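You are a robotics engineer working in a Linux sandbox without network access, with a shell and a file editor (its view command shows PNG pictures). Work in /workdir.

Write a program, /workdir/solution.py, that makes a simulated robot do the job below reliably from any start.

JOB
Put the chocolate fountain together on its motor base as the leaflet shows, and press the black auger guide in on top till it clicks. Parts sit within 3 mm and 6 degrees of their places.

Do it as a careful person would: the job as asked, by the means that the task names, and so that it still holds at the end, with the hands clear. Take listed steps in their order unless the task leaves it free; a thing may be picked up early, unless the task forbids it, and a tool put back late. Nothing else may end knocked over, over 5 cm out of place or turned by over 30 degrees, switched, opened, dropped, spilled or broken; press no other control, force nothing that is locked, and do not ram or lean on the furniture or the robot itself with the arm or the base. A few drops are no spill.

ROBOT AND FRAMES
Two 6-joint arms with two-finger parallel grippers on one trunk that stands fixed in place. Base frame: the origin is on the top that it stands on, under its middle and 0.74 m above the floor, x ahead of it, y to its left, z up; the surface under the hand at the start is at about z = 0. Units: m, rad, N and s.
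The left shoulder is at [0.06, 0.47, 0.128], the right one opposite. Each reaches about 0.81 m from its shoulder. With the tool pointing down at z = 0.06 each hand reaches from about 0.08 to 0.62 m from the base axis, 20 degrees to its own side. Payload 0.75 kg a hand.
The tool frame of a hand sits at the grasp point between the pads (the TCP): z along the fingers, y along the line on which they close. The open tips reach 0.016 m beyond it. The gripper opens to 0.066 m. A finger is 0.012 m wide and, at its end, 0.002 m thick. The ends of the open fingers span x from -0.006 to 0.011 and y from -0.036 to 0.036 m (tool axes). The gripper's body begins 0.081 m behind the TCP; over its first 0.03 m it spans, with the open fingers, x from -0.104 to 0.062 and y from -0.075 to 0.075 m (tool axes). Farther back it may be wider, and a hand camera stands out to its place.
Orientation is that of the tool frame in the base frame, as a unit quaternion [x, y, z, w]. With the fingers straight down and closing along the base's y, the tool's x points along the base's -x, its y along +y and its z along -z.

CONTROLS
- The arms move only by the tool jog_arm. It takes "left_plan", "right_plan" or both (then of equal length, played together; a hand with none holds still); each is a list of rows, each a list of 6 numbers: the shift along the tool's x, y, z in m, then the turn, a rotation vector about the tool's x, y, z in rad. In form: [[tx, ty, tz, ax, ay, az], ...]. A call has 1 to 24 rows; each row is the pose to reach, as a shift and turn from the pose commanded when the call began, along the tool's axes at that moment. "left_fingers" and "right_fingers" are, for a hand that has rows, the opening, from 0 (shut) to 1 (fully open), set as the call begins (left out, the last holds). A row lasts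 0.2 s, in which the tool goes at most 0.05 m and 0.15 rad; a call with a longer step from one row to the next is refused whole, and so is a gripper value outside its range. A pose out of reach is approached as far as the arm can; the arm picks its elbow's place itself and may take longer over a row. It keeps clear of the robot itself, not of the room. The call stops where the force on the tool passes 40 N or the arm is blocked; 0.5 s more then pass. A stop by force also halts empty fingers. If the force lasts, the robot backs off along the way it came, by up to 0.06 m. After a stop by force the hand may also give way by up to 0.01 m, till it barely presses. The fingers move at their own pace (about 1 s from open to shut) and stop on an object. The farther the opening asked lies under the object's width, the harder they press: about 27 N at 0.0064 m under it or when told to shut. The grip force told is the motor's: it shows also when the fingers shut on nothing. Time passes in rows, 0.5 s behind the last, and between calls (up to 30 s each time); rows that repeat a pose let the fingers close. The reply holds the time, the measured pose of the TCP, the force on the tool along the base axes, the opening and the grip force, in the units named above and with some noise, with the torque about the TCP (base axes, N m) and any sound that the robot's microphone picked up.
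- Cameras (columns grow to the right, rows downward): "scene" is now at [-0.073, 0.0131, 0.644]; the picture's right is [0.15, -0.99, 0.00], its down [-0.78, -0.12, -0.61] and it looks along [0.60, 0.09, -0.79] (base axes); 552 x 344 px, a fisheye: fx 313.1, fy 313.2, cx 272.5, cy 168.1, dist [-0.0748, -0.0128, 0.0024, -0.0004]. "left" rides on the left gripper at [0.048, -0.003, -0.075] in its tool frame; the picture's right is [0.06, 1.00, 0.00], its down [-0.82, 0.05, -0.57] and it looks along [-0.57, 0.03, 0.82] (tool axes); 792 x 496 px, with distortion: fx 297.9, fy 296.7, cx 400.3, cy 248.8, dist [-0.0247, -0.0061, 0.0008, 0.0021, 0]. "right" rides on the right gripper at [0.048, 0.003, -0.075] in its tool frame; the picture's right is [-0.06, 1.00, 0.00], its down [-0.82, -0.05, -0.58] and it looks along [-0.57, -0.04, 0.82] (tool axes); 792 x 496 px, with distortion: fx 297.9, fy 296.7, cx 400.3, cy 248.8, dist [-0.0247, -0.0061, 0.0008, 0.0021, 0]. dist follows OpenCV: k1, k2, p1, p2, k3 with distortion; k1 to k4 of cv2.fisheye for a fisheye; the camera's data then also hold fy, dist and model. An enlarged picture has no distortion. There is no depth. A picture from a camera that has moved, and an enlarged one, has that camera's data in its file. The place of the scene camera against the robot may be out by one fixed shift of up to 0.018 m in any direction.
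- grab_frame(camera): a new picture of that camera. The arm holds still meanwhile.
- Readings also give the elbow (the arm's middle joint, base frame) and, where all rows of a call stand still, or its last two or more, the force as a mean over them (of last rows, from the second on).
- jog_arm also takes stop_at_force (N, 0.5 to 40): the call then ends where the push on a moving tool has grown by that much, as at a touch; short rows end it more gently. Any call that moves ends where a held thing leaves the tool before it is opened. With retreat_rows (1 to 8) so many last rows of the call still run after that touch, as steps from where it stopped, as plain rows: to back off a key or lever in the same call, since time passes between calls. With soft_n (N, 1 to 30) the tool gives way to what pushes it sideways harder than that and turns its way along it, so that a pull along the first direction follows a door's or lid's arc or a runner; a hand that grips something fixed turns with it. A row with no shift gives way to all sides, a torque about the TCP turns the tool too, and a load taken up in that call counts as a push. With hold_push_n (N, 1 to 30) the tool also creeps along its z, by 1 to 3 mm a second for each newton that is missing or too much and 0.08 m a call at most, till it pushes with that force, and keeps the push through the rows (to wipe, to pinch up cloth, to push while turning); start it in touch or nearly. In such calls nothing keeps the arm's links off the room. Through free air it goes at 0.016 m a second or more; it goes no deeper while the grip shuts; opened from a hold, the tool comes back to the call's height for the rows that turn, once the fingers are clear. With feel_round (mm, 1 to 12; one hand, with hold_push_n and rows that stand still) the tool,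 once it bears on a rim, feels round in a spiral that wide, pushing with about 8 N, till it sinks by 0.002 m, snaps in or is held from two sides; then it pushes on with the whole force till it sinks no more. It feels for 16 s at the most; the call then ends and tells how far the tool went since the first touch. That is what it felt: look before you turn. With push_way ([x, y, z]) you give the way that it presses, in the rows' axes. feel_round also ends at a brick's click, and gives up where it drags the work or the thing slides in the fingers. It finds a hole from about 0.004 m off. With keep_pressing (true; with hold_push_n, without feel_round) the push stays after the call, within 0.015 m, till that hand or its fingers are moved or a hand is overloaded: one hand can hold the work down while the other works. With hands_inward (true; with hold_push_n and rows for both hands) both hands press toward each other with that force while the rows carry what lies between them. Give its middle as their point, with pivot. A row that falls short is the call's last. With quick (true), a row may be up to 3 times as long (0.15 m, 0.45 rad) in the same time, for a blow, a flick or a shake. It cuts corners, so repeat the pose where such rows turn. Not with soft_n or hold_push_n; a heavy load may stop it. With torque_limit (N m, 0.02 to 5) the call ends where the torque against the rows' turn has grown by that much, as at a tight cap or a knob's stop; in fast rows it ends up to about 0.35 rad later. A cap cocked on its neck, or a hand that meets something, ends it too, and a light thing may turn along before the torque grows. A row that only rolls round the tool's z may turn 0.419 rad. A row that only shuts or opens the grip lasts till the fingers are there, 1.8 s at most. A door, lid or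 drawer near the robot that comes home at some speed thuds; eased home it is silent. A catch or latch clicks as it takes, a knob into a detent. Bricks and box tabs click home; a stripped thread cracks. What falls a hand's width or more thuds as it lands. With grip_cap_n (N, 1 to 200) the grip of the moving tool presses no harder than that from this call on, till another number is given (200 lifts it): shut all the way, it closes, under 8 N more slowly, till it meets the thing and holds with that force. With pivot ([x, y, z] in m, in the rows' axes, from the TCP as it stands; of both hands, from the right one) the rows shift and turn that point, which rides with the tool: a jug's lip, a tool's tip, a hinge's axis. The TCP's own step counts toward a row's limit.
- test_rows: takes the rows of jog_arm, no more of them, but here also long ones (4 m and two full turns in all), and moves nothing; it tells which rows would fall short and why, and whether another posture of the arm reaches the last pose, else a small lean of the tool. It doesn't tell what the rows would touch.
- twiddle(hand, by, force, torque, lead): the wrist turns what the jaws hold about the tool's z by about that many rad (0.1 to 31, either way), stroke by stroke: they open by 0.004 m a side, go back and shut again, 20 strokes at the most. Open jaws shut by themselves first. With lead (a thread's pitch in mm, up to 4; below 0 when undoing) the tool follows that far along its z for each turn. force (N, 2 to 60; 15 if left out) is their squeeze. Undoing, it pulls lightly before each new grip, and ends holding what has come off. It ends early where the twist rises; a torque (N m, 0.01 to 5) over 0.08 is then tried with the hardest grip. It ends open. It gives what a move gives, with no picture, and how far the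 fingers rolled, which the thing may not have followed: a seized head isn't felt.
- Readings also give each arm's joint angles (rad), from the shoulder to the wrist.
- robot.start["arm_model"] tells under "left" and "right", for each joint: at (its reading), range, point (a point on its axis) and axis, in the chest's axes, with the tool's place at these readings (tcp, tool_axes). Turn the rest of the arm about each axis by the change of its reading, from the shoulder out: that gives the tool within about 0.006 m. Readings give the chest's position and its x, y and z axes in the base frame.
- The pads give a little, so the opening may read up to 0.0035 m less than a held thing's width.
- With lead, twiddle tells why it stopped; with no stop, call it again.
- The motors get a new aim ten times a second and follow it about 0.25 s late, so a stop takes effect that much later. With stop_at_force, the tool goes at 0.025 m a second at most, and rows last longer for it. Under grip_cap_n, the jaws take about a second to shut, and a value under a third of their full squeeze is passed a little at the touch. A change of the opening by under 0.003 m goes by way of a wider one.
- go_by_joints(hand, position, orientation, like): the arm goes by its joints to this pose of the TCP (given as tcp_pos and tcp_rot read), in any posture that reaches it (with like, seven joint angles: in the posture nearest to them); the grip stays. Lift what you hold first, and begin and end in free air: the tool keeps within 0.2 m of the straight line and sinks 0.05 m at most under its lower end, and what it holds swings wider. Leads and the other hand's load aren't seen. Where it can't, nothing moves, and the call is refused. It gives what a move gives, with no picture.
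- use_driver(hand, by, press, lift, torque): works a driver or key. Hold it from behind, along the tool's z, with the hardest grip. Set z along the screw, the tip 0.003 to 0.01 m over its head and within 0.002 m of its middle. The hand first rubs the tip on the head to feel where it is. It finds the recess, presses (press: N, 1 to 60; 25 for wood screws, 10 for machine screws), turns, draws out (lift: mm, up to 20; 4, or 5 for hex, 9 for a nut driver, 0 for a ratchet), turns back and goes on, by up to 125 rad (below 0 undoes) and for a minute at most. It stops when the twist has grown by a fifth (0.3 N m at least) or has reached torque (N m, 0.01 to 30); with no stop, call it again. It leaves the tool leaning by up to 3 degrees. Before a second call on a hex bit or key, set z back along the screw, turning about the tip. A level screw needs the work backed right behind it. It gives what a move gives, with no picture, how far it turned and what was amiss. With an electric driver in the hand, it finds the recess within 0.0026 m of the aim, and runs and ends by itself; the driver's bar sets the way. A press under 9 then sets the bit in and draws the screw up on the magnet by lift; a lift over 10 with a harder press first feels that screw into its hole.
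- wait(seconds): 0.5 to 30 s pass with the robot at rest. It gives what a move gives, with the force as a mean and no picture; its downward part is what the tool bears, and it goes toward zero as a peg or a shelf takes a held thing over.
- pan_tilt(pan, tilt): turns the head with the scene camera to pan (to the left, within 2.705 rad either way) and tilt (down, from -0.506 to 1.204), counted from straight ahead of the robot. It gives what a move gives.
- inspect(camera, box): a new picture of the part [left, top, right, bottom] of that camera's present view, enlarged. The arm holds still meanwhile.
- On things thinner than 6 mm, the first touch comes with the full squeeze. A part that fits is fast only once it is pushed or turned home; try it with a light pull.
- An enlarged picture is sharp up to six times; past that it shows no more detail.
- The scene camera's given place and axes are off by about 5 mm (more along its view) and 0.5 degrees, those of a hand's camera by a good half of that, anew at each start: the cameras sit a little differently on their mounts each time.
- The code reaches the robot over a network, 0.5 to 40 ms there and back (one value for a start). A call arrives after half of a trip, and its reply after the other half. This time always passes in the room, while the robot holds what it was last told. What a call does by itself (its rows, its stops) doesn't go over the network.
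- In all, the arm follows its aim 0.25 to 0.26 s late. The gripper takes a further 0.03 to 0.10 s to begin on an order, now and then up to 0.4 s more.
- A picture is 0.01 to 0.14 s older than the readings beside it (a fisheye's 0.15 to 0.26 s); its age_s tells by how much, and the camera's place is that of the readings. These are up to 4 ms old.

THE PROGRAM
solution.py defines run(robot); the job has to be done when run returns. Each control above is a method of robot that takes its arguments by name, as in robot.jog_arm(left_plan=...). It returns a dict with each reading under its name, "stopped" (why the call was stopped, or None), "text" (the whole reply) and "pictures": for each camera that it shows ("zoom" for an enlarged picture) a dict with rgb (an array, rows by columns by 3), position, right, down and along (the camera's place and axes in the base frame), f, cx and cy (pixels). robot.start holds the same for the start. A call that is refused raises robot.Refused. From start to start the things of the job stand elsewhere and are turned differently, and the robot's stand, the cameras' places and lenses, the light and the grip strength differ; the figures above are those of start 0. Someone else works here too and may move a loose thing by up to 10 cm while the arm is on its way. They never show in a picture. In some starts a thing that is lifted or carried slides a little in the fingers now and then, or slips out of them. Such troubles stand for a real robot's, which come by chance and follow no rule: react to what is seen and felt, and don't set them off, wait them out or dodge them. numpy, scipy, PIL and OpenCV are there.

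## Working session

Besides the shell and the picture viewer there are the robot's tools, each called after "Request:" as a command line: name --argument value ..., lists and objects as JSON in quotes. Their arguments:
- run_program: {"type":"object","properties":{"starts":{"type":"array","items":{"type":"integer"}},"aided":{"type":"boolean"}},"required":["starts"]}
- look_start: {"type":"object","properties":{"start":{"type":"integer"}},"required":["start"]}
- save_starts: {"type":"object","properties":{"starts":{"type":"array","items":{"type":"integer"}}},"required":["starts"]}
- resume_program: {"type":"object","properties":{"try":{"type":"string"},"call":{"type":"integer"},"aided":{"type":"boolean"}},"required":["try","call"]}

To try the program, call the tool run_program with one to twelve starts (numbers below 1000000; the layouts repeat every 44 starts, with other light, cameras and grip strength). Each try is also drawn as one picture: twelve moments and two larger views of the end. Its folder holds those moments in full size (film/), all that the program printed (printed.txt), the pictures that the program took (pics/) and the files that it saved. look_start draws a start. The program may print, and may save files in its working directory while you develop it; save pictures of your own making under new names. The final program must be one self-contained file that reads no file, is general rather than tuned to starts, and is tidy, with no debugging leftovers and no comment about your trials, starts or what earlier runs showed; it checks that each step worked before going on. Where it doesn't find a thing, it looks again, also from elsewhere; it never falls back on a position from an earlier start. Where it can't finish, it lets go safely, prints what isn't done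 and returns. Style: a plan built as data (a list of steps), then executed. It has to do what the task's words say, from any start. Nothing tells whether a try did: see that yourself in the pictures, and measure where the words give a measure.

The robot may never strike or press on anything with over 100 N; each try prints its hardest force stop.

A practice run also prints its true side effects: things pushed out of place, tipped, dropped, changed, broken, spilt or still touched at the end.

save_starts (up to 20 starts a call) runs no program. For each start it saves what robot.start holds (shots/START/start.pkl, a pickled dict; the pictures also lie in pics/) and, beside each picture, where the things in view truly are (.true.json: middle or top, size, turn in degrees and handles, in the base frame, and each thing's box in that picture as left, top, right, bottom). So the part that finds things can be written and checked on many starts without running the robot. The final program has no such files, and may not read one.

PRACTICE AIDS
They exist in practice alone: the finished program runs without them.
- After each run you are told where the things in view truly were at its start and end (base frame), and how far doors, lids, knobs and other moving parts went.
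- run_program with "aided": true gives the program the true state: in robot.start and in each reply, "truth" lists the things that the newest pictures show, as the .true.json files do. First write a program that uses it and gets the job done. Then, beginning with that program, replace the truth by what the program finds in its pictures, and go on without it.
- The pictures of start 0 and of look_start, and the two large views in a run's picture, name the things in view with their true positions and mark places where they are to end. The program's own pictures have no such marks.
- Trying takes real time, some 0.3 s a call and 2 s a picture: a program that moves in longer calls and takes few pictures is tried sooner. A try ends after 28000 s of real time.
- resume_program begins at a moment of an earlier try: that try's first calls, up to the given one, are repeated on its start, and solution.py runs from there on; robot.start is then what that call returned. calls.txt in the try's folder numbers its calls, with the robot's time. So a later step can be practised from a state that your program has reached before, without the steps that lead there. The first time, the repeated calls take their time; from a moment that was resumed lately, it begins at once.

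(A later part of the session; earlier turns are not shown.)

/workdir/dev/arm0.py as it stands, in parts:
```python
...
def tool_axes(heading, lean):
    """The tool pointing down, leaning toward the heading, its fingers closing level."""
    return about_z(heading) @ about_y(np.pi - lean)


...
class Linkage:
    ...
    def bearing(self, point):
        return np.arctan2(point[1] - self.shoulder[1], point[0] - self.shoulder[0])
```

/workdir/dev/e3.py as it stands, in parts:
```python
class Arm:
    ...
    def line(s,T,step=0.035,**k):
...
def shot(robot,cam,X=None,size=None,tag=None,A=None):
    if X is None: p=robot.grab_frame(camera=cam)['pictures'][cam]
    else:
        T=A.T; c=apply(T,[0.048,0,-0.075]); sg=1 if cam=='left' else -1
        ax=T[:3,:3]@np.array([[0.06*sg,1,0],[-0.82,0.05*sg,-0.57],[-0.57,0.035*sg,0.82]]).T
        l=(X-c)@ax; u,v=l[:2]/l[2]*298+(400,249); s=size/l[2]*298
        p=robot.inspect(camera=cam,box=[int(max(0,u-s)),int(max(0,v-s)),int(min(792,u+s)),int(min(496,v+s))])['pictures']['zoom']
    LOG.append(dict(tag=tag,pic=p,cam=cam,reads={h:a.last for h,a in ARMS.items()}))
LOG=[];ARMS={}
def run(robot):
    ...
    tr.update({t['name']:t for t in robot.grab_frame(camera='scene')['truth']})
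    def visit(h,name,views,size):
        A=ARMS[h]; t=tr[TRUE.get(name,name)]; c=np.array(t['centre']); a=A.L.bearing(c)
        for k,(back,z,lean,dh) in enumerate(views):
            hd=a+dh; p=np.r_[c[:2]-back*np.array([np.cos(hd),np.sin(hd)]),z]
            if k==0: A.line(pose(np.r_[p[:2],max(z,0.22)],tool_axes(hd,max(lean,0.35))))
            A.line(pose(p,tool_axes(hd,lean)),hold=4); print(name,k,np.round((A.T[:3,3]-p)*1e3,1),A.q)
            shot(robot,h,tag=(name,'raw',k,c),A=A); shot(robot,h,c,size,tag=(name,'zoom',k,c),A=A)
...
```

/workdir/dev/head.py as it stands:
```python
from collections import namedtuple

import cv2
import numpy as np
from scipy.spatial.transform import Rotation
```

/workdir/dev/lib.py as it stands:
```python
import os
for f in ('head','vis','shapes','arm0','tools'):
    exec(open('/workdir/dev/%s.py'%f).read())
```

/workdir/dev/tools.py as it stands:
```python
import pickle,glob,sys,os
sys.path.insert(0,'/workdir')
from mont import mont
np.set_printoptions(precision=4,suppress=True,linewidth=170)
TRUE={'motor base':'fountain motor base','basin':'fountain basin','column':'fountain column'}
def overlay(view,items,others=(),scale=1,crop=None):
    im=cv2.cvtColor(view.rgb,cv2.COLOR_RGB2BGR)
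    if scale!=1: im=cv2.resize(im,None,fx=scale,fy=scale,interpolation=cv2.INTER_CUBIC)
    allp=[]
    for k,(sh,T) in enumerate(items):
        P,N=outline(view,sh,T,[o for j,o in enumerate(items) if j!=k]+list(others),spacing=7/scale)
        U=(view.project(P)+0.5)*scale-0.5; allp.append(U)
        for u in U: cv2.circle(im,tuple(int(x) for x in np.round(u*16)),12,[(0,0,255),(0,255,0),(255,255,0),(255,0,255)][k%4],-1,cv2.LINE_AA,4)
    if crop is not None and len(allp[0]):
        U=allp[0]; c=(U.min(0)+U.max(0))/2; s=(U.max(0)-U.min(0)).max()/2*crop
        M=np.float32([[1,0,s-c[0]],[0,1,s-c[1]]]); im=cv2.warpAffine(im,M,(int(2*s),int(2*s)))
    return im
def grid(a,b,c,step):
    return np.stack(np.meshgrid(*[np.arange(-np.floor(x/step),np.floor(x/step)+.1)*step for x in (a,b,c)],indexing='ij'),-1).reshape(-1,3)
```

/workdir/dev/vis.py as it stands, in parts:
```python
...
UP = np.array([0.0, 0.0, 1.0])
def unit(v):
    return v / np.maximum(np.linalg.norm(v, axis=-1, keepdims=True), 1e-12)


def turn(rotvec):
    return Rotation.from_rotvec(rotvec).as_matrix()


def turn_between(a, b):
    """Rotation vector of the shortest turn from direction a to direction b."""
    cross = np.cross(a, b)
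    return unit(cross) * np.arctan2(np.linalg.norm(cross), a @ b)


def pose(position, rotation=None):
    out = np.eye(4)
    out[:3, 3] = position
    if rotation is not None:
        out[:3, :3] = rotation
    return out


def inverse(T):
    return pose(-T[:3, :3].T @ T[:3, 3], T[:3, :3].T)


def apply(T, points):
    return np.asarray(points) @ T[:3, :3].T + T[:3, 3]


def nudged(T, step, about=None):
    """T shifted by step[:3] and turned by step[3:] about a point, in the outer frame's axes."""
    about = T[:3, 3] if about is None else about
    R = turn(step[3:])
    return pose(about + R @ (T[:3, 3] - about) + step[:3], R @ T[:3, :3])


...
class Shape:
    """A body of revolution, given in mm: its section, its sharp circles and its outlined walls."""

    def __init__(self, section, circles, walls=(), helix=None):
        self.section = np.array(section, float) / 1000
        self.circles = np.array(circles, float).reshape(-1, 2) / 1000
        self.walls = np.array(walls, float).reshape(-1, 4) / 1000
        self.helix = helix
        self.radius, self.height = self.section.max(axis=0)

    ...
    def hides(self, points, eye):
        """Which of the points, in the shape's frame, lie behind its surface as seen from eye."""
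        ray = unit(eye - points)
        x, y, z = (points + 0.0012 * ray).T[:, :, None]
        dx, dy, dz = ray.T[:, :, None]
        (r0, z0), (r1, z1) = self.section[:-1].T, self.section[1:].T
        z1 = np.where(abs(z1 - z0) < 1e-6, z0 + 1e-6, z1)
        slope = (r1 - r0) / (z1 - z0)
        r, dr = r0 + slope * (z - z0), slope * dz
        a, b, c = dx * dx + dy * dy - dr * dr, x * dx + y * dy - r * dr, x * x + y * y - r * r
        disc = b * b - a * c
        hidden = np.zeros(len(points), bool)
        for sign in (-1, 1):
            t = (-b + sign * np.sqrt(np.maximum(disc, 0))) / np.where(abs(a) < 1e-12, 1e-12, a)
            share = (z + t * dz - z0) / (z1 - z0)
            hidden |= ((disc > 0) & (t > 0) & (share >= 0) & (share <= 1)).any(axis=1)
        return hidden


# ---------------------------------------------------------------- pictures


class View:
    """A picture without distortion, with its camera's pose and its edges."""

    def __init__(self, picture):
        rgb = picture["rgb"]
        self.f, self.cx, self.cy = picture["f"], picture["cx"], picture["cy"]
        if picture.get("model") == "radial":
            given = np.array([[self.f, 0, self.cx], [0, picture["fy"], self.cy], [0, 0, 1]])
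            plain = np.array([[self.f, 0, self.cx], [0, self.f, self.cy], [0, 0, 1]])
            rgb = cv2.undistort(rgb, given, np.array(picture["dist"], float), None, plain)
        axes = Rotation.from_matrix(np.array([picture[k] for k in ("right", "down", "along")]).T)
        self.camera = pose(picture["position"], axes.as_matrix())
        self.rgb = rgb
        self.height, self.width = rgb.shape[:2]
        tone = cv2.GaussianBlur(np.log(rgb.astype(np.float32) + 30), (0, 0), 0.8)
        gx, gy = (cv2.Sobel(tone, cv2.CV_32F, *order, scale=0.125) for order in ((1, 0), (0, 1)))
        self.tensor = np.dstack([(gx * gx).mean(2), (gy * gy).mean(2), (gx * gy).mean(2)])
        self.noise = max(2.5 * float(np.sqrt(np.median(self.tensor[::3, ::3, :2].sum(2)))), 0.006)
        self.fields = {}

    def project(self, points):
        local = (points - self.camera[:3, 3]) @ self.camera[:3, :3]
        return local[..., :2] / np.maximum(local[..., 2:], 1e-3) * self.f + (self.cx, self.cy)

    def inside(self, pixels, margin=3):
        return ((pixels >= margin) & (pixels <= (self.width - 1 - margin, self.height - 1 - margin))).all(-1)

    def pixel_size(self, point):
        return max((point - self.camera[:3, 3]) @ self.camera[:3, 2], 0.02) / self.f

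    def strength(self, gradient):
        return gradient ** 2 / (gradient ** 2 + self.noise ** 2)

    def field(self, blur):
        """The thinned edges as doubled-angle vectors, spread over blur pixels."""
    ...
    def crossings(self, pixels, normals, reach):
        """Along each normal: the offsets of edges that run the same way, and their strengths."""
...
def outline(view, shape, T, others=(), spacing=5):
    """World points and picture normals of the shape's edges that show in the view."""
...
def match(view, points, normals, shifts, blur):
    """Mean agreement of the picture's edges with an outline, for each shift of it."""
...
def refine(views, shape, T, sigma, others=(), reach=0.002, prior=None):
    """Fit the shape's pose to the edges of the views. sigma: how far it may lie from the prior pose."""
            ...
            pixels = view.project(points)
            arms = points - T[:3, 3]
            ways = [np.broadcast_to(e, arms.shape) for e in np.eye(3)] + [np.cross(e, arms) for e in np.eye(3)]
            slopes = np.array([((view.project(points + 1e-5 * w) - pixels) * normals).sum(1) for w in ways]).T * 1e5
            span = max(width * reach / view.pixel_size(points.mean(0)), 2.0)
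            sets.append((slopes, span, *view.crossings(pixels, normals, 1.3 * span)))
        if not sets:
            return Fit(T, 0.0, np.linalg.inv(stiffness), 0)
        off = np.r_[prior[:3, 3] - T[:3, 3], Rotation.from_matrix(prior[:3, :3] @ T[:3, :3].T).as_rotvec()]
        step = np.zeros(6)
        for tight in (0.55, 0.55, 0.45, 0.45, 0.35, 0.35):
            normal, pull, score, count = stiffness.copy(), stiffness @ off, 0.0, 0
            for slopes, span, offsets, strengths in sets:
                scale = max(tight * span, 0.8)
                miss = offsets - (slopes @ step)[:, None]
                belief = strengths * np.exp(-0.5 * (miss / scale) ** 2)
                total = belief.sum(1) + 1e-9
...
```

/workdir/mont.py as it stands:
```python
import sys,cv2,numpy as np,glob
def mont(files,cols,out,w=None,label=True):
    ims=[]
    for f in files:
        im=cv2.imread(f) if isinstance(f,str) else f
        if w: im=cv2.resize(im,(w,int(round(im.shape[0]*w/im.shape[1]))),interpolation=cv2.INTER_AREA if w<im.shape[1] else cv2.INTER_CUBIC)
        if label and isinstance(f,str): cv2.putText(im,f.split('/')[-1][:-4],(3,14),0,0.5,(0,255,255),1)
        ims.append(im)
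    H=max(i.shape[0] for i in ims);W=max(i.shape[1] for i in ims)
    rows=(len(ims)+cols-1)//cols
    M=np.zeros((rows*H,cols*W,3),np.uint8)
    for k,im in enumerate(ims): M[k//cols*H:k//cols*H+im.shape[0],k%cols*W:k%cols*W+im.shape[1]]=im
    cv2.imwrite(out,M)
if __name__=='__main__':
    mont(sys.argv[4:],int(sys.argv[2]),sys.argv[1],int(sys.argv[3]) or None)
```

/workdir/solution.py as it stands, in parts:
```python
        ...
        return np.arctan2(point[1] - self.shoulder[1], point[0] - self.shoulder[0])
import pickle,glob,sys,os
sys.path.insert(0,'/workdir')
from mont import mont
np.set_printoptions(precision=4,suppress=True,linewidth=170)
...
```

View /workdir/v/a.png

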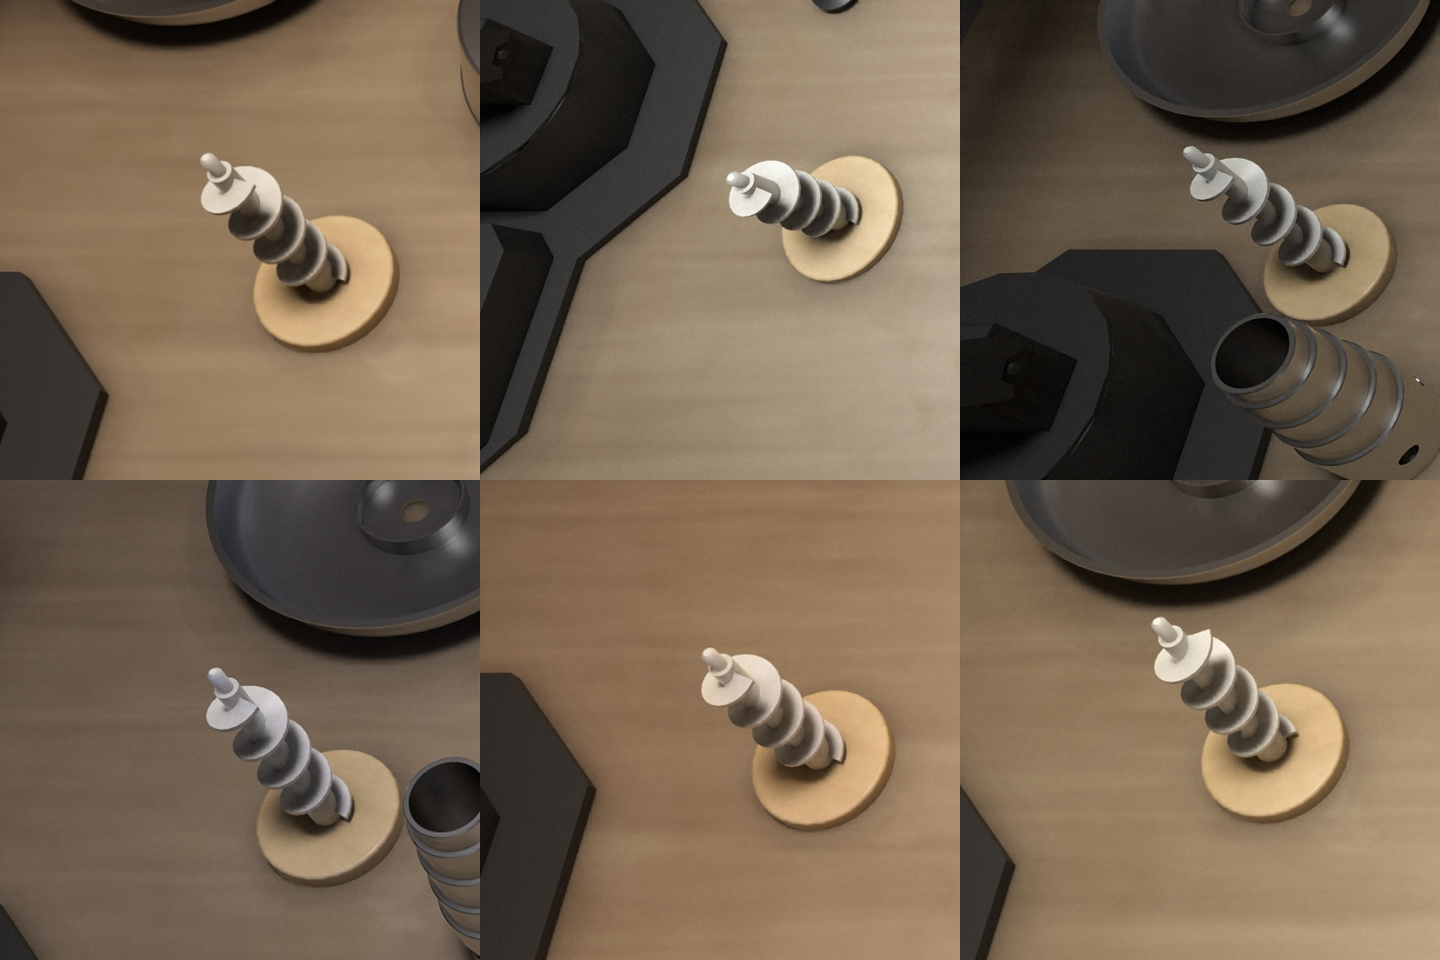

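```bash
cd /workdir; cat > /tmp/a.py <<'E'
exec(open('/workdir/dev/lib.py').read())
# rectify start hand pictures onto the finger's inner plane (y=+-33) in the given tool frame
ims=[]
for h in ('left','right'):
  for sg in (-1,1):
    acc=0
    for s in range(30):
        S=pickle.load(open('shots/%d/start.pkl'%s,'rb')); p=S['pictures'][h]; v=View(p)
        T=pose(S[h+'_tcp_pos'],Rotation.from_quat(S[h+'_tcp_rot']).as_matrix())
        if s<3 and sg==1: print(h,np.round((inverse(T)@v.camera)[:3].T.ravel(),4),p['f'],p['cx'],p['cy'],S[h+'_finger_gap'])
        a,z=np.meshgrid(np.arange(-0.03,0.03,0.0002),np.arange(-0.05,0.03,0.0002))
        P=np.stack([a,0*a+sg*.033,z],-1); U=v.project(apply(T,P)).astype(np.float32)
        g=cv2.remap(v.rgb,U[...,0],U[...,1],cv2.INTER_CUBIC).max(2)
        acc=acc+(g>62)*8.5
    im=cv2.cvtColor(np.uint8(acc),cv2.COLOR_GRAY2BGR)
    for k in range(0,300,50): cv2.line(im,(k,0),(k,400),(0,255,0) if k==150 else (0,110,0),1)
    for k in range(0,400,50): cv2.line(im,(0,k),(300,k),(0,255,0) if k==250 else (0,110,0),1)
    ims.append(im)
mont(ims,4,'v/a.png',300)
E
python3 /tmp/a.py
```

```text
left [ 0.059   0.9983  0.0004 -0.8167  0.0485 -0.5751 -0.5741  0.0336  0.8181  0.0491 -0.0032 -0.0768] 297.9 400.3 248.8 0.066
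left [ 0.0603  0.9982  0.0002 -0.8163  0.0495 -0.5755 -0.5744  0.0345  0.8178  0.0467 -0.0037 -0.0769] 297.9 400.3 248.8 0.0659
left [ 0.0591  0.9983  0.001  -0.817   0.049  -0.5746 -0.5736  0.0331  0.8184  0.0477 -0.0036 -0.0766] 297.9 400.3 248.8 0.066
right [-0.0604  0.9982  0.0002 -0.8163 -0.0493 -0.5756 -0.5745 -0.0349  0.8177  0.0481  0.0027 -0.0757] 297.9 400.3 248.8 0.066
right [-0.0592  0.9982 -0.0002 -0.8158 -0.0485 -0.5763 -0.5753 -0.034   0.8172  0.0473  0.0024 -0.0756] 297.9 400.3 248.8 0.0659
right [-0.06    0.9982  0.0002 -0.8169 -0.049  -0.5747 -0.5737 -0.0346  0.8184  0.0477  0.0027 -0.0756] 297.9 400.3 248.8 0.066
```

View /workdir/v/a.png

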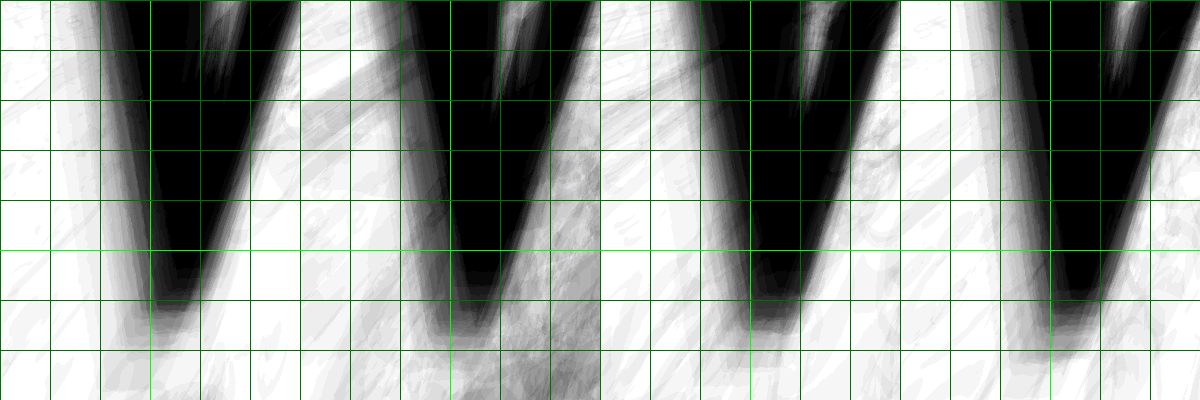

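```bash
cd /workdir; cat > /tmp/a.py <<'E'
exec(open('/workdir/dev/lib.py').read())
class Tips:
    height=0.0
    def __init__(s,L): s.L=np.array(L,float)
    def edges(s,eye,spacing):
        P=[];D=[]
        for sg in (1,-1):
            for (a,b),n in zip(s.L*(1,sg,1)/1000,(14,8,14)):
                t=np.linspace(.12,.88,n)[:,None]; P.append(a+t*(b-a)); D.append(np.tile(unit(b-a),(n,1)))
        return np.vstack(P),np.vstack(D)
    def hides(s,p,e): return np.zeros(len(p),bool)
L=np.array([[(-2.5,33,16),(-10,35,-14)],[(-2.5,33,16),(8,33,16)],[(9,35,16),(20,43,-14)]],float)
V=[]
for s in range(30):
    S=pickle.load(open('shots/%d/start.pkl'%s,'rb'))
    for h in ('left','right'):
        v=View(S['pictures'][h]); T=pose(S[h+'_tcp_pos'],Rotation.from_quat(S[h+'_tcp_rot']).as_matrix())
        v.camera=inverse(T)@v.camera; v.field(1.5); V.append(v)
G=grid(.008,.008,.008,.0008)
for it in range(6):
    sh=Tips(L); F=[];res=[]
    for v in V:
        P,N=outline(v,sh,np.eye(4)); sc=match(v,P,N,G,1.5)-0.1*(G**2).sum(1)/.008**2; T=pose(G[sc.argmax()])
        f=refine([v],sh,T,[.004]*3+[.002]*3,reach=.001); F.append(np.r_[f.pose[:3,3]*1e3,f.score])
        P,N=outline(v,sh,f.pose); U=v.project(P); off,st=v.crossings(U,N,5); b=st*np.exp(-.5*(off/2.5)**2); r=(b*off).sum(1)/(b.sum(1)+1e-6)
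        sx=((v.project(P+[1e-3,0,0])-U)*N).sum(1); sz=((v.project(P+[0,0,1e-3])-U)*N).sum(1)
        res.append(np.where(np.isin(np.arange(72)%36,range(14,22)),r/sz,r/sx))
    F=np.array(F); R=np.median(np.array(res).reshape(-1,36),0)
    for k,(i,j,c) in enumerate(((0,14,0),(14,22,2),(22,36,0))):
        pf=np.polyfit(np.linspace(.12,.88,j-i),R[i:j],1); L[k,:,c]+=[pf[1],pf[0]+pf[1]]
    m=F[:,:3].mean(0); L[...,0]+=m[0]; L[...,2]+=m[2]
    print(it,'mean',F.mean(0),'std',F.std(0),'min',F[:,3].min(),np.abs(R).max())
print(np.round(L,1).tolist()); print('left',F[::2].mean(0),'right',F[1::2].mean(0)); print(np.round(F[np.argsort(F[:,3])[:6]],2)); print(np.abs(F[:,:3]).max(0))
E
python3 /tmp/a.py
```

```text
0 mean [ 0.2292 -0.0667 -0.9325  0.5456] std [2.1822 1.7112 2.1565 0.0641] min 0.3501260839706429 0.8875499441389173
1 mean [ 0.1895 -0.1369 -0.156   0.5859] std [2.3858 1.6093 2.6145 0.0451] min 0.456849495109448 0.9107362945480579
2 mean [-0.0832 -0.1376  0.0002  0.608 ] std [2.3855 1.6054 2.7215 0.0382] min 0.5336020207632475 0.9257839142052822
3 mean [-0.038  -0.1389 -0.0016  0.6205] std [2.3836 1.605  2.7578 0.0364] min 0.5387249427978895 0.927946826703184
4 mean [-0.0136 -0.1388  0.0198  0.6186] std [2.3718 1.605  2.7578 0.0349] min 0.5440125052893184 0.8794628925785979
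5 mean [-0.0193 -0.1389  0.003   0.6188] std [2.3779 1.6049 2.745  0.0348] min 0.5417602031842306 0.8373524178072717
[[[-1.3, 33.0, 14.9], [-10.2, 35.0, -15.1]], [[-2.2, 33.0, 15.1], [8.3, 33.0, 15.1]], [[6.7, 35.0, 14.9], [20.9, 43.0, -15.1]]]
left [ 0.1161 -0.1285 -0.4933  0.6182] right [-0.1547 -0.1493  0.4993  0.6195]
[[-0.26 -3.47 -2.82  0.54]
 [ 2.89 -2.65 -1.2   0.54]
 [ 3.77 -0.35 -3.61  0.55]
 [-3.19  0.73  1.76  0.56]
 [-2.15 -3.16  2.63  0.57]
 [ 0.34 -2.13 -1.16  0.57]]
[5.7589 3.6844 7.3668]
```

```bash
cd /workdir; cat >> /tmp/a.py <<'E'
print(np.round(R,2)); print(np.corrcoef(F[:,:3].T))
ims=[]
for k in (0,3,10):
    v=V[k]; im=overlay(v,[(Tips(L),pose(F[k,:3]/1e3))],scale=4); ims.append(im[560:1200,900:2300])
mont(ims,1,'v/a.png',1100)
E
python3 /tmp/a.py | tail -7
```

```text
 [ 0.34 -2.13 -1.16  0.57]]
[5.7589 3.6844 7.3668]
[ 0.01 -0.01  0.02  0.04  0.01  0.03  0.02  0.05  0.    0.02  0.01  0.    0.01  0.02 -0.15  0.02  0.05  0.03  0.07  0.02 -0.02 -0.06  0.45  0.32  0.17 -0.22 -0.56 -0.84
 -0.62  0.02 -0.03 -0.09 -0.    0.   -0.02  0.1 ]
[[ 1.     -0.0603 -0.6532]
 [-0.0603  1.      0.0879]
 [-0.6532  0.0879  1.    ]]
```

View /workdir/v/a.png

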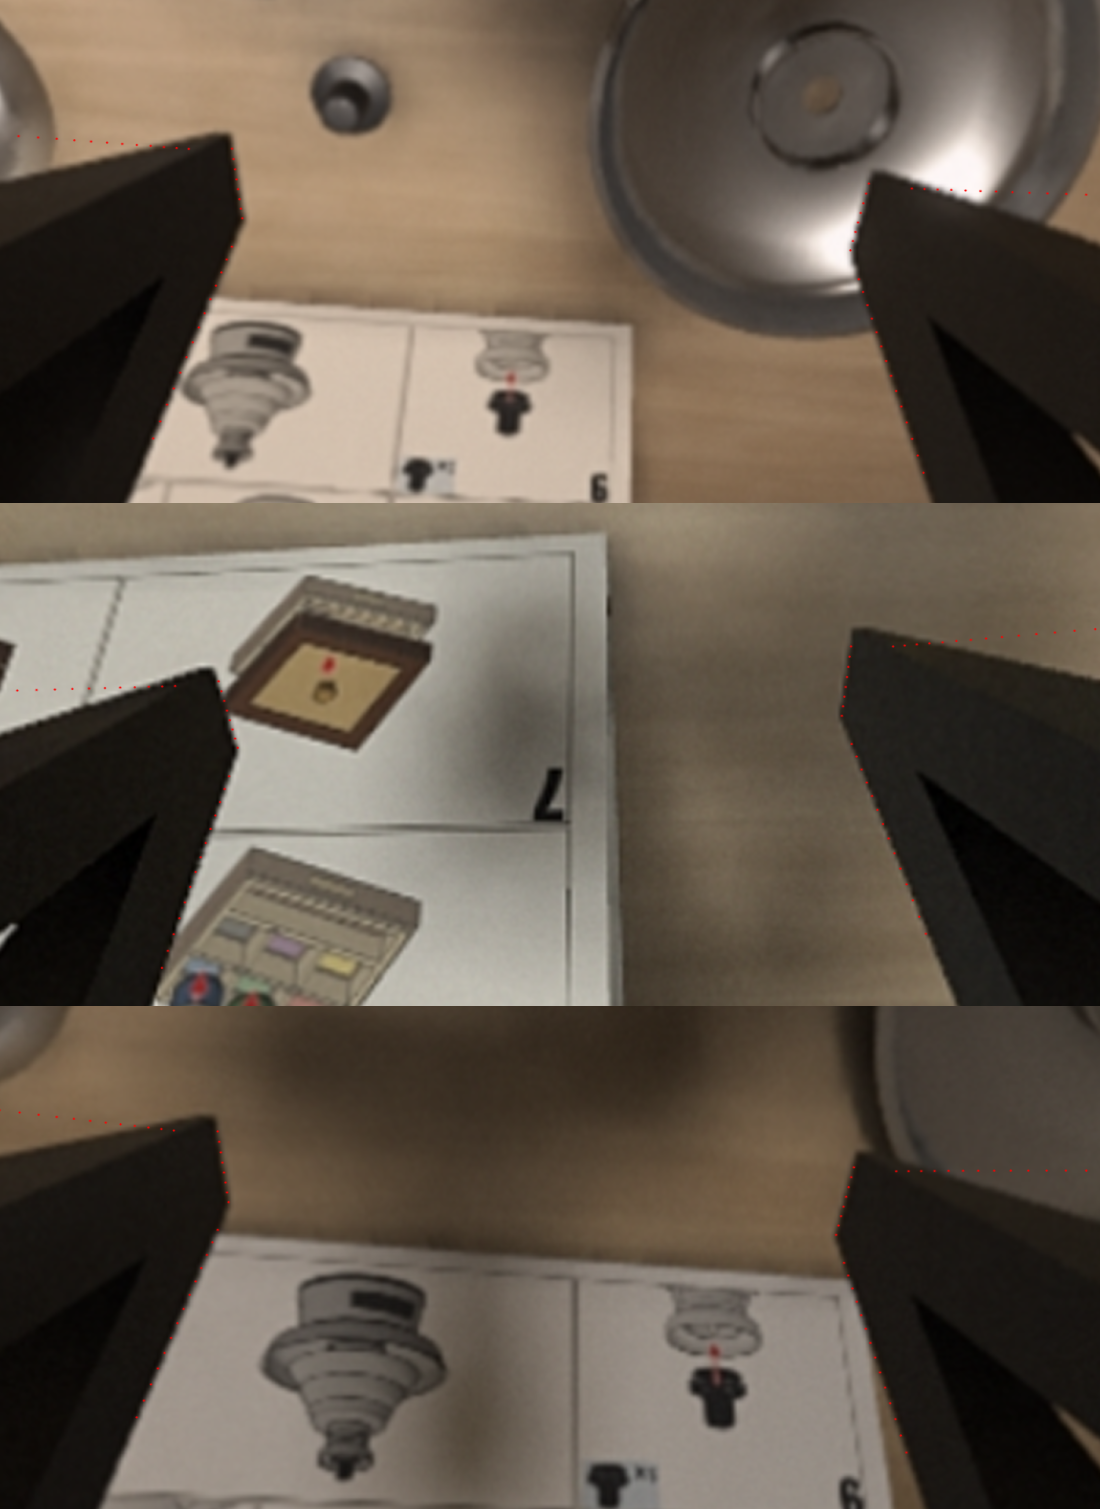

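```bash
cd /workdir; sed -i 's/^L=np.array.*/L=np.array([[(-1.3,33,15),(-10.2,35,-15)],[(-2.2,33,15),(8.3,33,15)],[(9,35,15),(16,43,-15)]],float)/; s/v.crossings(U,N,5); b=st\*np.exp(-.5\*(off\/2.5)/v.crossings(U,N,12 if it<2 else 5); b=st*np.exp(-.5*(off\/(8 if it<2 else 2.5))/' /tmp/a.py; python3 /tmp/a.py
```

```text
0 mean [-0.1628 -0.1342 -0.1809  0.8685] std [2.3782 1.6063 2.7384 0.038 ] min 0.7702974104856818 0.6921593614090324
1 mean [ 0.0907 -0.1377  0.5648  0.8459] std [2.3775 1.6056 2.7559 0.0417] min 0.7132548220024391 0.5506028420241336
2 mean [ 0.0662 -0.1386  0.5526  0.8261] std [2.3754 1.607  2.7622 0.039 ] min 0.7073158568608844 0.5227719749817346
3 mean [ 0.0158 -0.1372  0.0681  0.8863] std [2.3878 1.6083 2.7478 0.0394] min 0.7497164602422126 0.1575067605603685
4 mean [ 0.0016 -0.1371  0.058   0.8949] std [2.3892 1.6088 2.7463 0.0397] min 0.7612684845919266 0.1224354470409374
5 mean [ 0.0005 -0.1371  0.0548  0.8968] std [2.3896 1.609  2.7461 0.0396] min 0.7635013483430577 0.11726027782545165
[[[-1.1, 33.0, 16.1], [-10.0, 35.0, -13.9]], [[-2.2, 33.0, 15.1], [8.3, 33.0, 15.1]], [[8.0, 35.0, 16.1], [15.7, 43.0, -13.9]]]
left [ 0.106  -0.1299 -0.4958  0.9059] right [-0.105  -0.1443  0.6053  0.8876]
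[[ 2.89 -2.67 -1.19  0.76]
 [-2.62  0.4   3.42  0.81]
 [ 0.44 -2.12 -0.98  0.82]
 [ 3.76 -0.35 -3.56  0.82]
 [ 1.52  1.9  -2.72  0.84]
 [-0.28 -3.46 -2.89  0.84]]
[5.6951 3.6993 7.263 ]
[ 0.    0.   -0.    0.02  0.    0.01  0.04  0.01  0.   -0.01 -0.    0.02  0.01 -0.   -0.12 -0.02 -0.02 -0.05 -0.01 -0.07 -0.05 -0.09 -0.06 -0.09 -0.02  0.03  0.05  0.03
  0.01 -0.   -0.01 -0.01 -0.02 -0.04 -0.05 -0.06]
[[ 1.     -0.0602 -0.6496]
 [-0.0602  1.      0.0936]
 [-0.6496  0.0936  1.    ]]
```

```bash
cd /workdir
python3 - <<'E'
s=open('/workdir/dev/e3.py').read()
s=s[:s.index('    def visit')]+'''
    c=np.array(tr['auger']['centre']); A=ARMS['right']; a=A.L.bearing(c); d=np.array([np.cos(a),np.sin(a),0])
    A.line(pose(np.r_[(c-0.16*d)[:2],0.2],tool_axes(a,0.9)))
    for back,z,lean in ((0.12,0.09,1.0),(0.06,0.15,0.7),(0.03,0.19,0.3)):
        A.line(pose(np.r_[(c-back*d)[:2],z],tool_axes(a,lean)),hold=5)
        shot(robot,'right',c,0.085,tag=('auger',tr['auger']),A=A)
        shot(robot,'right',c+[0,0,0.05],0.03,tag=('auger',tr['auger']),A=A)
        shot(robot,'right',c-[0,0,0.055],0.04,tag=('auger',tr['auger']),A=A)
    c=np.array(tr['fountain column']['centre']); a=A.L.bearing(c); d=np.array([np.cos(a),np.sin(a),0])
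    A.line(pose(np.r_[(c-0.08*d)[:2],0.2],tool_axes(a,0.7)))
    A.line(pose(np.r_[(c-0.06*d)[:2],0.13],tool_axes(a,1.0)),hold=5)
    shot(robot,'right',c+[0,0,0.02],0.07,tag=('column',tr['fountain column']),A=A)
    pickle.dump(LOG,open('log.pkl','wb'))
'''
open('/workdir/dev/e4.py','w').write('import pickle\nTRUE={}\n'+s)
E
cat dev/head.py dev/vis.py dev/shapes.py dev/arm0.py dev/e4.py > solution.py
```

```text
(no output)
```

Request:
run_program --starts '[4]' --aided true

```text
start 4: the program ran to its end; ended at 28 s after 22 calls; force stops 0; side effects: none; picture: runs/009_start4/film.png
truly, at the start (base frame, m): fountain motor base middle [0.298, 0.017, 0.046], turned -105.0 degrees; fountain basin middle [0.396, 0.288, 0.021], turned -91.0 degrees; auger middle [0.114, 0.163, 0.083], turned -122.0 degrees; fountain column middle [0.223, 0.176, 0.074], turned -107.0 degrees; large tier middle [0.464, -0.312, 0.017], turned -5.0 degrees; medium tier middle [0.432, -0.145, 0.017], turned -73.0 degrees; small tier middle [0.272, -0.159, 0.017], turned -17.0 degrees; crown middle [0.118, -0.159, 0.011], turned -77.0 degrees; auger guide middle [0.147, 0.071, 0.017], turned -16.0 degrees; auger stand middle [0.114, 0.163, 0.015], turned -122.0 degrees; purple tea tin middle [0.345, -0.44, 0.03], turned -65.0 degrees; leaflet middle [0.619, 0.01, 0.133], turned -90.0 degrees; green tea tin middle [0.435, -0.44, 0.03], turned -92.0 degrees; red tea tin middle [0.345, -0.525, 0.03], turned -74.0 degrees; yellow tea tin middle [0.435, -0.525, 0.03], turned -101.0 degrees; tea scoop middle [0.245, -0.53, 0.009], turned -90.0 degrees
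truly, at the end (base frame, m): fountain motor base middle [0.298, 0.017, 0.046], turned -105.0 degrees; fountain basin middle [0.396, 0.288, 0.021], turned -91.0 degrees; auger middle [0.114, 0.163, 0.083], turned -122.0 degrees; fountain column middle [0.223, 0.176, 0.074], turned -107.0 degrees; large tier middle [0.464, -0.312, 0.017], turned -5.0 degrees; medium tier middle [0.432, -0.145, 0.017], turned -73.0 degrees; small tier middle [0.272, -0.159, 0.017], turned -17.0 degrees; crown middle [0.118, -0.159, 0.011], turned -77.0 degrees; auger guide middle [0.147, 0.071, 0.017], turned -16.0 degrees; auger stand middle [0.114, 0.163, 0.015], turned -122.0 degrees; leaflet middle [0.619, 0.01, 0.133], turned -90.0 degrees
```

```bash
cd /workdir; cat > /tmp/a.py <<'E'
exec(open('/workdir/dev/lib.py').read())
LOG=pickle.load(open('/workdir/runs/009_start4/log.pkl','rb'))
ims=[]
for i in (0,4,2,9,3,7):
    im=cv2.cvtColor(LOG[i]['pic']['rgb'],cv2.COLOR_RGB2BGR); print(im.shape); ims.append(np.ascontiguousarray(im[::-1,::-1][:, :]))
mont(ims,3,'v/a.png',540)
E
python3 /tmp/a.py
```

```text
(498, 792, 3)
(498, 792, 3)
(498, 792, 3)
(498, 792, 3)
(498, 792, 3)
(498, 792, 3)
```

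View /workdir/v/a.png

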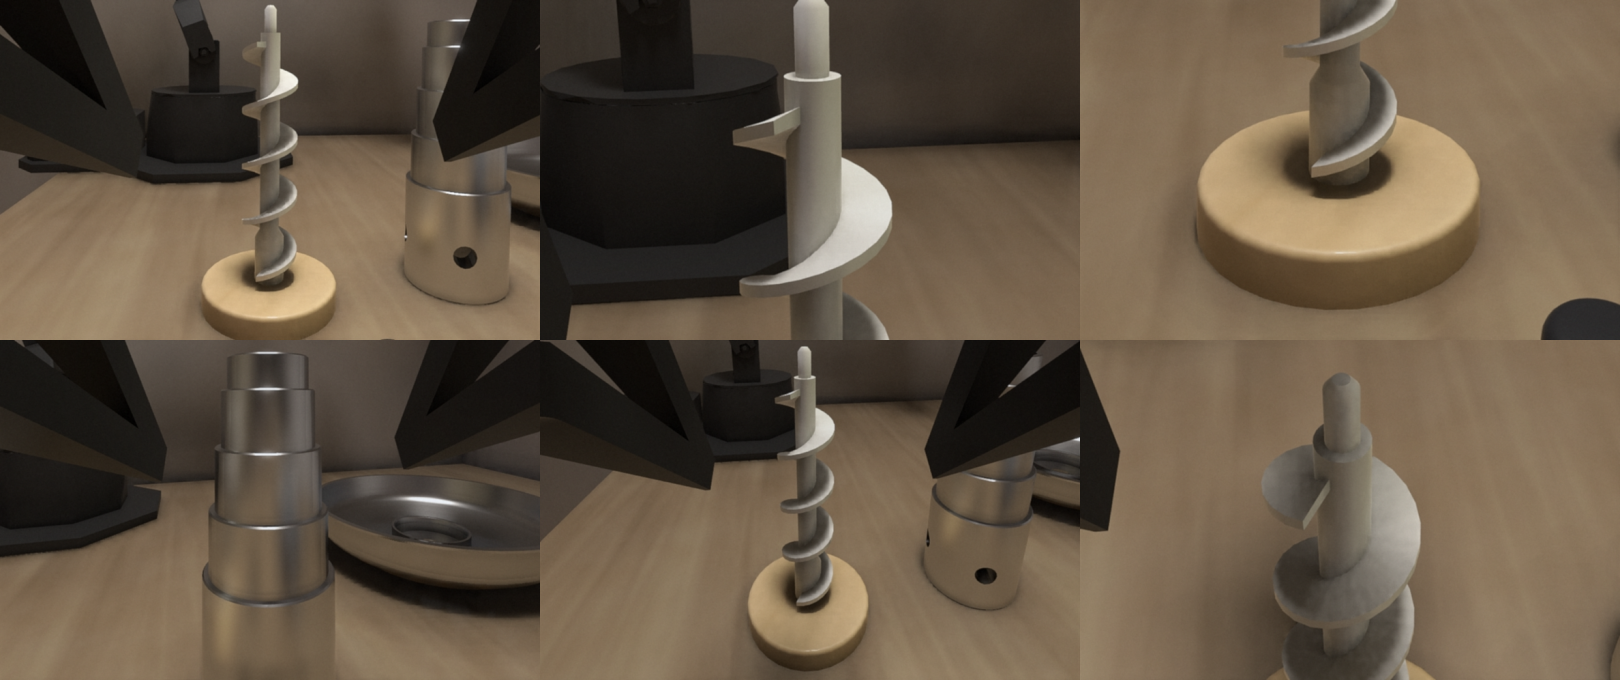

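```bash
cd /workdir; cp dev/vis.py dev/vis_old.py; python3 - <<'E'
s=open('/workdir/dev/vis.py').read()
s=s.replace('''def pose(position, rotation=None):
    out = np.eye(4)
    out[:3, 3] = position
    if rotation is not None:
        out[:3, :3] = rotation
    return out
''','''def about(axis, angle):
    """Rotation matrices about the x, y or z axis (0, 1, 2), one for each angle."""
    R = np.zeros(np.shape(angle) + (3, 3))
    i, j = (axis + 1) % 3, (axis + 2) % 3
    R[..., axis, axis] = 1
    R[..., i, i] = R[..., j, j] = np.cos(angle)
    R[..., j, i], R[..., i, j] = np.sin(angle), -np.sin(angle)
    return R


def rotation_vector(R):
    return Rotation.from_matrix(R).as_rotvec()


def wrapped(angle):
    return (angle + np.pi) % (2 * np.pi) - np.pi


def pose(position, rotation=np.eye(3)):
    out = np.zeros(np.shape(position)[:-1] + (4, 4))
    out[..., :3, 3], out[..., :3, :3], out[..., 3, 3] = position, rotation, 1
    return out
''')
s=s.replace('''    return np.asarray(points) @ T[:3, :3].T + T[:3, 3]
''','''    return np.asarray(points) @ T[:3, :3].T + T[:3, 3]


def grid(x, y, z, step):
    """Shifts that fill a box of these half sizes."""
    ticks = [np.arange(-(half // step), half // step + 0.5) * step for half in (x, y, z)]
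    return np.stack(np.meshgrid(*ticks), -1).reshape(-1, 3)
''')
s=s.replace('''def nudged(T, step, about=None):
    """T shifted by step[:3] and turned by step[3:] about a point, in the outer frame's axes."""
    about = T[:3, 3] if about is None else about
    R = turn(step[3:])
    return pose(about + R @ (T[:3, 3] - about) + step[:3], R @ T[:3, :3])
''','''def nudged(T, step):
    """T shifted by step[:3] and turned about its origin by step[3:], in the outer frame's axes."""
    return pose(T[:3, 3] + step[:3], turn(step[3:]) @ T[:3, :3])


def way_to(T, goal):
    """The step that brings T's origin and z axis onto those of the goal."""
    return np.r_[goal[:3, 3] - T[:3, 3], turn_between(T[:3, 2], goal[:3, 2])]
''')
s=s.replace('''    def __init__(self, section, circles, walls=(), helix=None):''','''    spins = (0.0,)

    def __init__(self, section, circles, walls=()):''').replace("        self.helix = helix\n","")
s=s.replace('''        return hidden


# ---------------------------------------------------------------- pictures
''','''        return hidden


class Screw(Shape):
    """A shaft with a right-handed flight, given in mm by its radius, ends, pitch and thickness."""

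    spins = tuple(np.arange(16) * np.pi / 8)

    def __init__(self, section, circles, walls, flight):
        super().__init__(section, circles, walls)
        self.radius, self.low, self.high, self.pitch, self.thickness = np.array(flight) / 1000

    def edges(self, eye, spacing):
        rise = self.pitch / (2 * np.pi)
        a = np.arange(0, (self.high - self.low) / rise, np.clip(spacing / self.radius, 0.08, 0.4))
        rim = np.c_[self.radius * np.cos(a), self.radius * np.sin(a), self.low + rise * a]
        along = unit(np.c_[-rim[:, 1], rim[:, 0], np.full_like(a, rise)])
        points, tangents = super().edges(eye, spacing)
        half = UP * self.thickness / 2
        return np.vstack([points, rim + half, rim - half]), np.vstack([tangents, along, along])

    def hides(self, points, eye):
        ray = unit(eye - points)
        level = np.maximum((ray[:, :2] ** 2).sum(1), 1e-6)
        middle = -(points[:, :2] * ray[:, :2]).sum(1) / level
        half = np.sqrt(np.maximum(middle ** 2 + (self.radius ** 2 - (points[:, :2] ** 2).sum(1)) / level, 0))
        t = np.linspace(np.maximum(middle - half, 0), np.maximum(middle + half, 0), 12, axis=1)
        x, y, z = np.moveaxis(points[:, None] + t[..., None] * ray[:, None], 2, 0)
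        sheet = np.floor((z - self.low) / self.pitch - np.unwrap(np.arctan2(y, x)) / (2 * np.pi))
        crossed = (np.diff(sheet) != 0) & (z[:, 1:] > self.low) & (z[:, :-1] < self.high)
        return crossed.any(axis=1) | super().hides(points, eye)


class Fingertips:
    """The outline of the open fingers' ends as the hand's own camera sees it, in the tool frame."""

    height = 0.0
    lines = np.array([[(-1.3, 33, 15), (-10, 35, -14)], [(-2.2, 33, 15.1), (8.3, 33, 15.1)],
                      [(8.2, 35, 15), (15.7, 43, -14)]]) / 1000

    def edges(self, eye, spacing):
        lines = np.vstack([self.lines, self.lines * (1, -1, 1)])
        ways = lines[:, 1:] - lines[:, :1]
        points = lines[:, :1] + np.linspace(0.12, 0.88, 12)[:, None] * ways
        return points.reshape(-1, 3), np.repeat(unit(ways[:, 0]), 12, axis=0)

    def hides(self, points, eye):
        return np.zeros(len(points), bool)


class Balls:
    """A body made of balls (x, y, z, radius) that may stand in a camera's way."""

    def __init__(self, balls):
        self.balls = balls

    def hides(self, points, eye):
        centres, radii = self.balls[:, :3] - eye, self.balls[:, 3]
        depth = unit(points - eye) @ centres.T
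        distance = np.linalg.norm(centres, axis=1)
        in_front = (depth > 0) & (depth < np.linalg.norm(points - eye, axis=1)[:, None])
        return (in_front & (distance ** 2 - depth ** 2 < radii ** 2) & (distance > 2 * radii)).any(axis=1)


# ---------------------------------------------------------------- pictures
''')
s=s.replace("Rotation.from_matrix(prior[:3, :3] @ T[:3, :3].T).as_rotvec()","rotation_vector(prior[:3, :3] @ T[:3, :3].T)")
open('/workdir/dev/vis.py','w').write(s)
t=open('/workdir/dev/tools.py').read(); t=t[:t.index('def grid')]; open('/workdir/dev/tools.py','w').write(t)
E
cat > dev/shapes.py <<'E'


def tier_shape(rim, bore):
    collar = bore + 3.1
    dome = [(collar + (rim - collar) * s, z) for s, z in ((1, 0.5), (0.85, 7), (0.62, 14), (0.35, 18.5), (0, 20))]
    return Shape([(rim, 0)] + dome + [(collar, 33), (bore, 33), (bore, 16.7), (rim - 2, 0), (rim, 0)],
                 [(bore, 33), (collar, 33), (bore, 16.7), (collar, 20), (rim, 0.5)])


def column_shape(steps):
    """A tube whose outside narrows in steps, each given as (radius, height of its foot and of its top)."""
    section = [(r, z) for r, low, high in steps for z in (low, high)]
    return Shape([(15, 0)] + section + [(15, 148), (15, 0)], section + [(15, 148)],
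                 [(r, low + 1, r, high - 1) for r, low, high in steps])


SHAPES = {
    "motor base": Shape([(0, 0), (73, 0), (73, 9), (60.3, 60), (7.65, 60), (7.65, 71.5), (6.6, 72.5), (3.9, 72.5),
                         (3.9, 92), (0, 92)],
                        [(73, 0), (72.8, 9), (60.3, 60), (7.65, 60), (6.6, 72.5), (3.3, 92)],
                        [(72.5, 10, 60.5, 59), (7.65, 60, 7.65, 71), (3.9, 73, 3.9, 91)]),
    "basin": Shape([(8.3, 0), (60, 0), (92, 17.5), (101, 40), (101, 42), (96.5, 42), (87, 18), (60, 5), (31.3, 5),
                    (31.3, 16), (28.6, 16), (28.6, 5), (8.3, 5), (8.3, 0)],
                   [(101, 42), (96.5, 42), (92, 17.5), (31.3, 16), (28.6, 16), (31.3, 5), (28.3, 5), (8.3, 5),
                    (8.3, 0)]),
    "auger": Screw([(0, 0), (7.3, 0), (7.3, 22), (5, 26), (5, 130), (3, 130), (3, 141), (0, 142)],
                   [(7.3, 0), (5, 130), (3, 130)], [(7.3, 0, 7.3, 22), (5, 27, 5, 130), (3, 130, 3, 140)],
                   (14.5, 8, 124, 29, 2.5)),
    "column": column_shape([(27.6, 0, 58), (24.9, 59, 84), (22.4, 85, 110), (19.8, 110.8, 134), (17.1, 135, 148)]),
    "large tier": tier_shape(72, 25.6),
    "medium tier": tier_shape(58, 23.1),
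    "small tier": tier_shape(45, 20.55),
    "crown": Shape([(17.7, 0), (22, 0), (22, 6), (28.7, 11.6), (29, 21), (27.4, 21), (26.6, 14), (17.9, 9), (17.7, 0)],
                   [(29, 21), (27.4, 21), (28.7, 11.6), (26.6, 14), (17.9, 9), (17.7, 0), (22, 0)],
                   [(28.7, 12, 29, 21), (22, 0, 22, 6)]),
    "auger guide": Shape([(0, 0), (14.2, 0), (14.2, 8), (17, 8), (17, 11), (8.9, 13), (8.9, 32), (7, 34), (0, 34)],
                         [(14, 0), (17, 8), (17, 11), (8.9, 13), (8.3, 33)],
                         [(8.9, 14, 8.9, 32), (14.2, 1, 14.2, 8)]),
}
STAND = Shape([(0, 0), (35, 0), (35, 11), (34, 12), (0, 12)], [(35, 0), (34.7, 11.3)], [(35, 1, 35, 10)])
E
cat > /tmp/a.py <<'E'
exec(open('/workdir/dev/lib.py').read())
LOG=pickle.load(open('/workdir/runs/009_start4/log.pkl','rb'))
from scipy.optimize import minimize
c=np.array([0.114,0.163,0.0]); groups=[]
sh=SHAPES['auger']
for g in range(3):
    V=[View(LOG[3*g+k]['pic']) for k in range(3)]; v=V[0]
    best=(-1,)
    G=grid(.016,.016,.016,.001)
    for sp in sh.spins:
      for tl in (-.04,0,.04):
        T=pose(c+[0,0,.012],about(0,tl)@about(2,sp)); P,N=outline(v,sh,T); sc=match(v,P[::2],N[::2],G,2.5)
        if sc.max()>best[0]: best=(sc.max(),nudged(T,np.r_[G[sc.argmax()],0,0,0]),sp)
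    f=refine([v],sh,best[1],[.01]*3+[.1,.1,.3],reach=.003); f=refine(V,sh,f.pose,[.01]*3+[.1,.1,.3],reach=.001)
    print(best[0],best[2],f.score,f.pose[:3,3],f.pose[:3,2],np.degrees(np.arctan2(f.pose[1,0],f.pose[0,0]))); groups.append([V,f.pose])
pickle.dump([g[1] for g in groups],open('/tmp/g.pkl','wb'))
ims=[overlay(V[k],[(sh,T),(STAND,T@pose([0,0,-.012]))])[::-1,::-1][:,196:596].copy() for V,T in groups[:2] for k in range(3)]
mont(ims,3,'v/a.png',480)
E
python3 /tmp/a.py
```

```text
0.5167652 3.9269908169872414 0.6576892494243876 [0.1103 0.1694 0.0237] [ 0.0392 -0.0334  0.9987] -121.16895544639
0.57425994 4.319689898685965 0.6695232245752284 [0.1093 0.17   0.0214] [ 0.0336 -0.0302  0.999 ] -120.91659490181222
0.6485227 4.319689898685965 0.5968869119115672 [0.1089 0.1712 0.0184] [ 0.025  -0.0294  0.9993] -120.65773662911631
```

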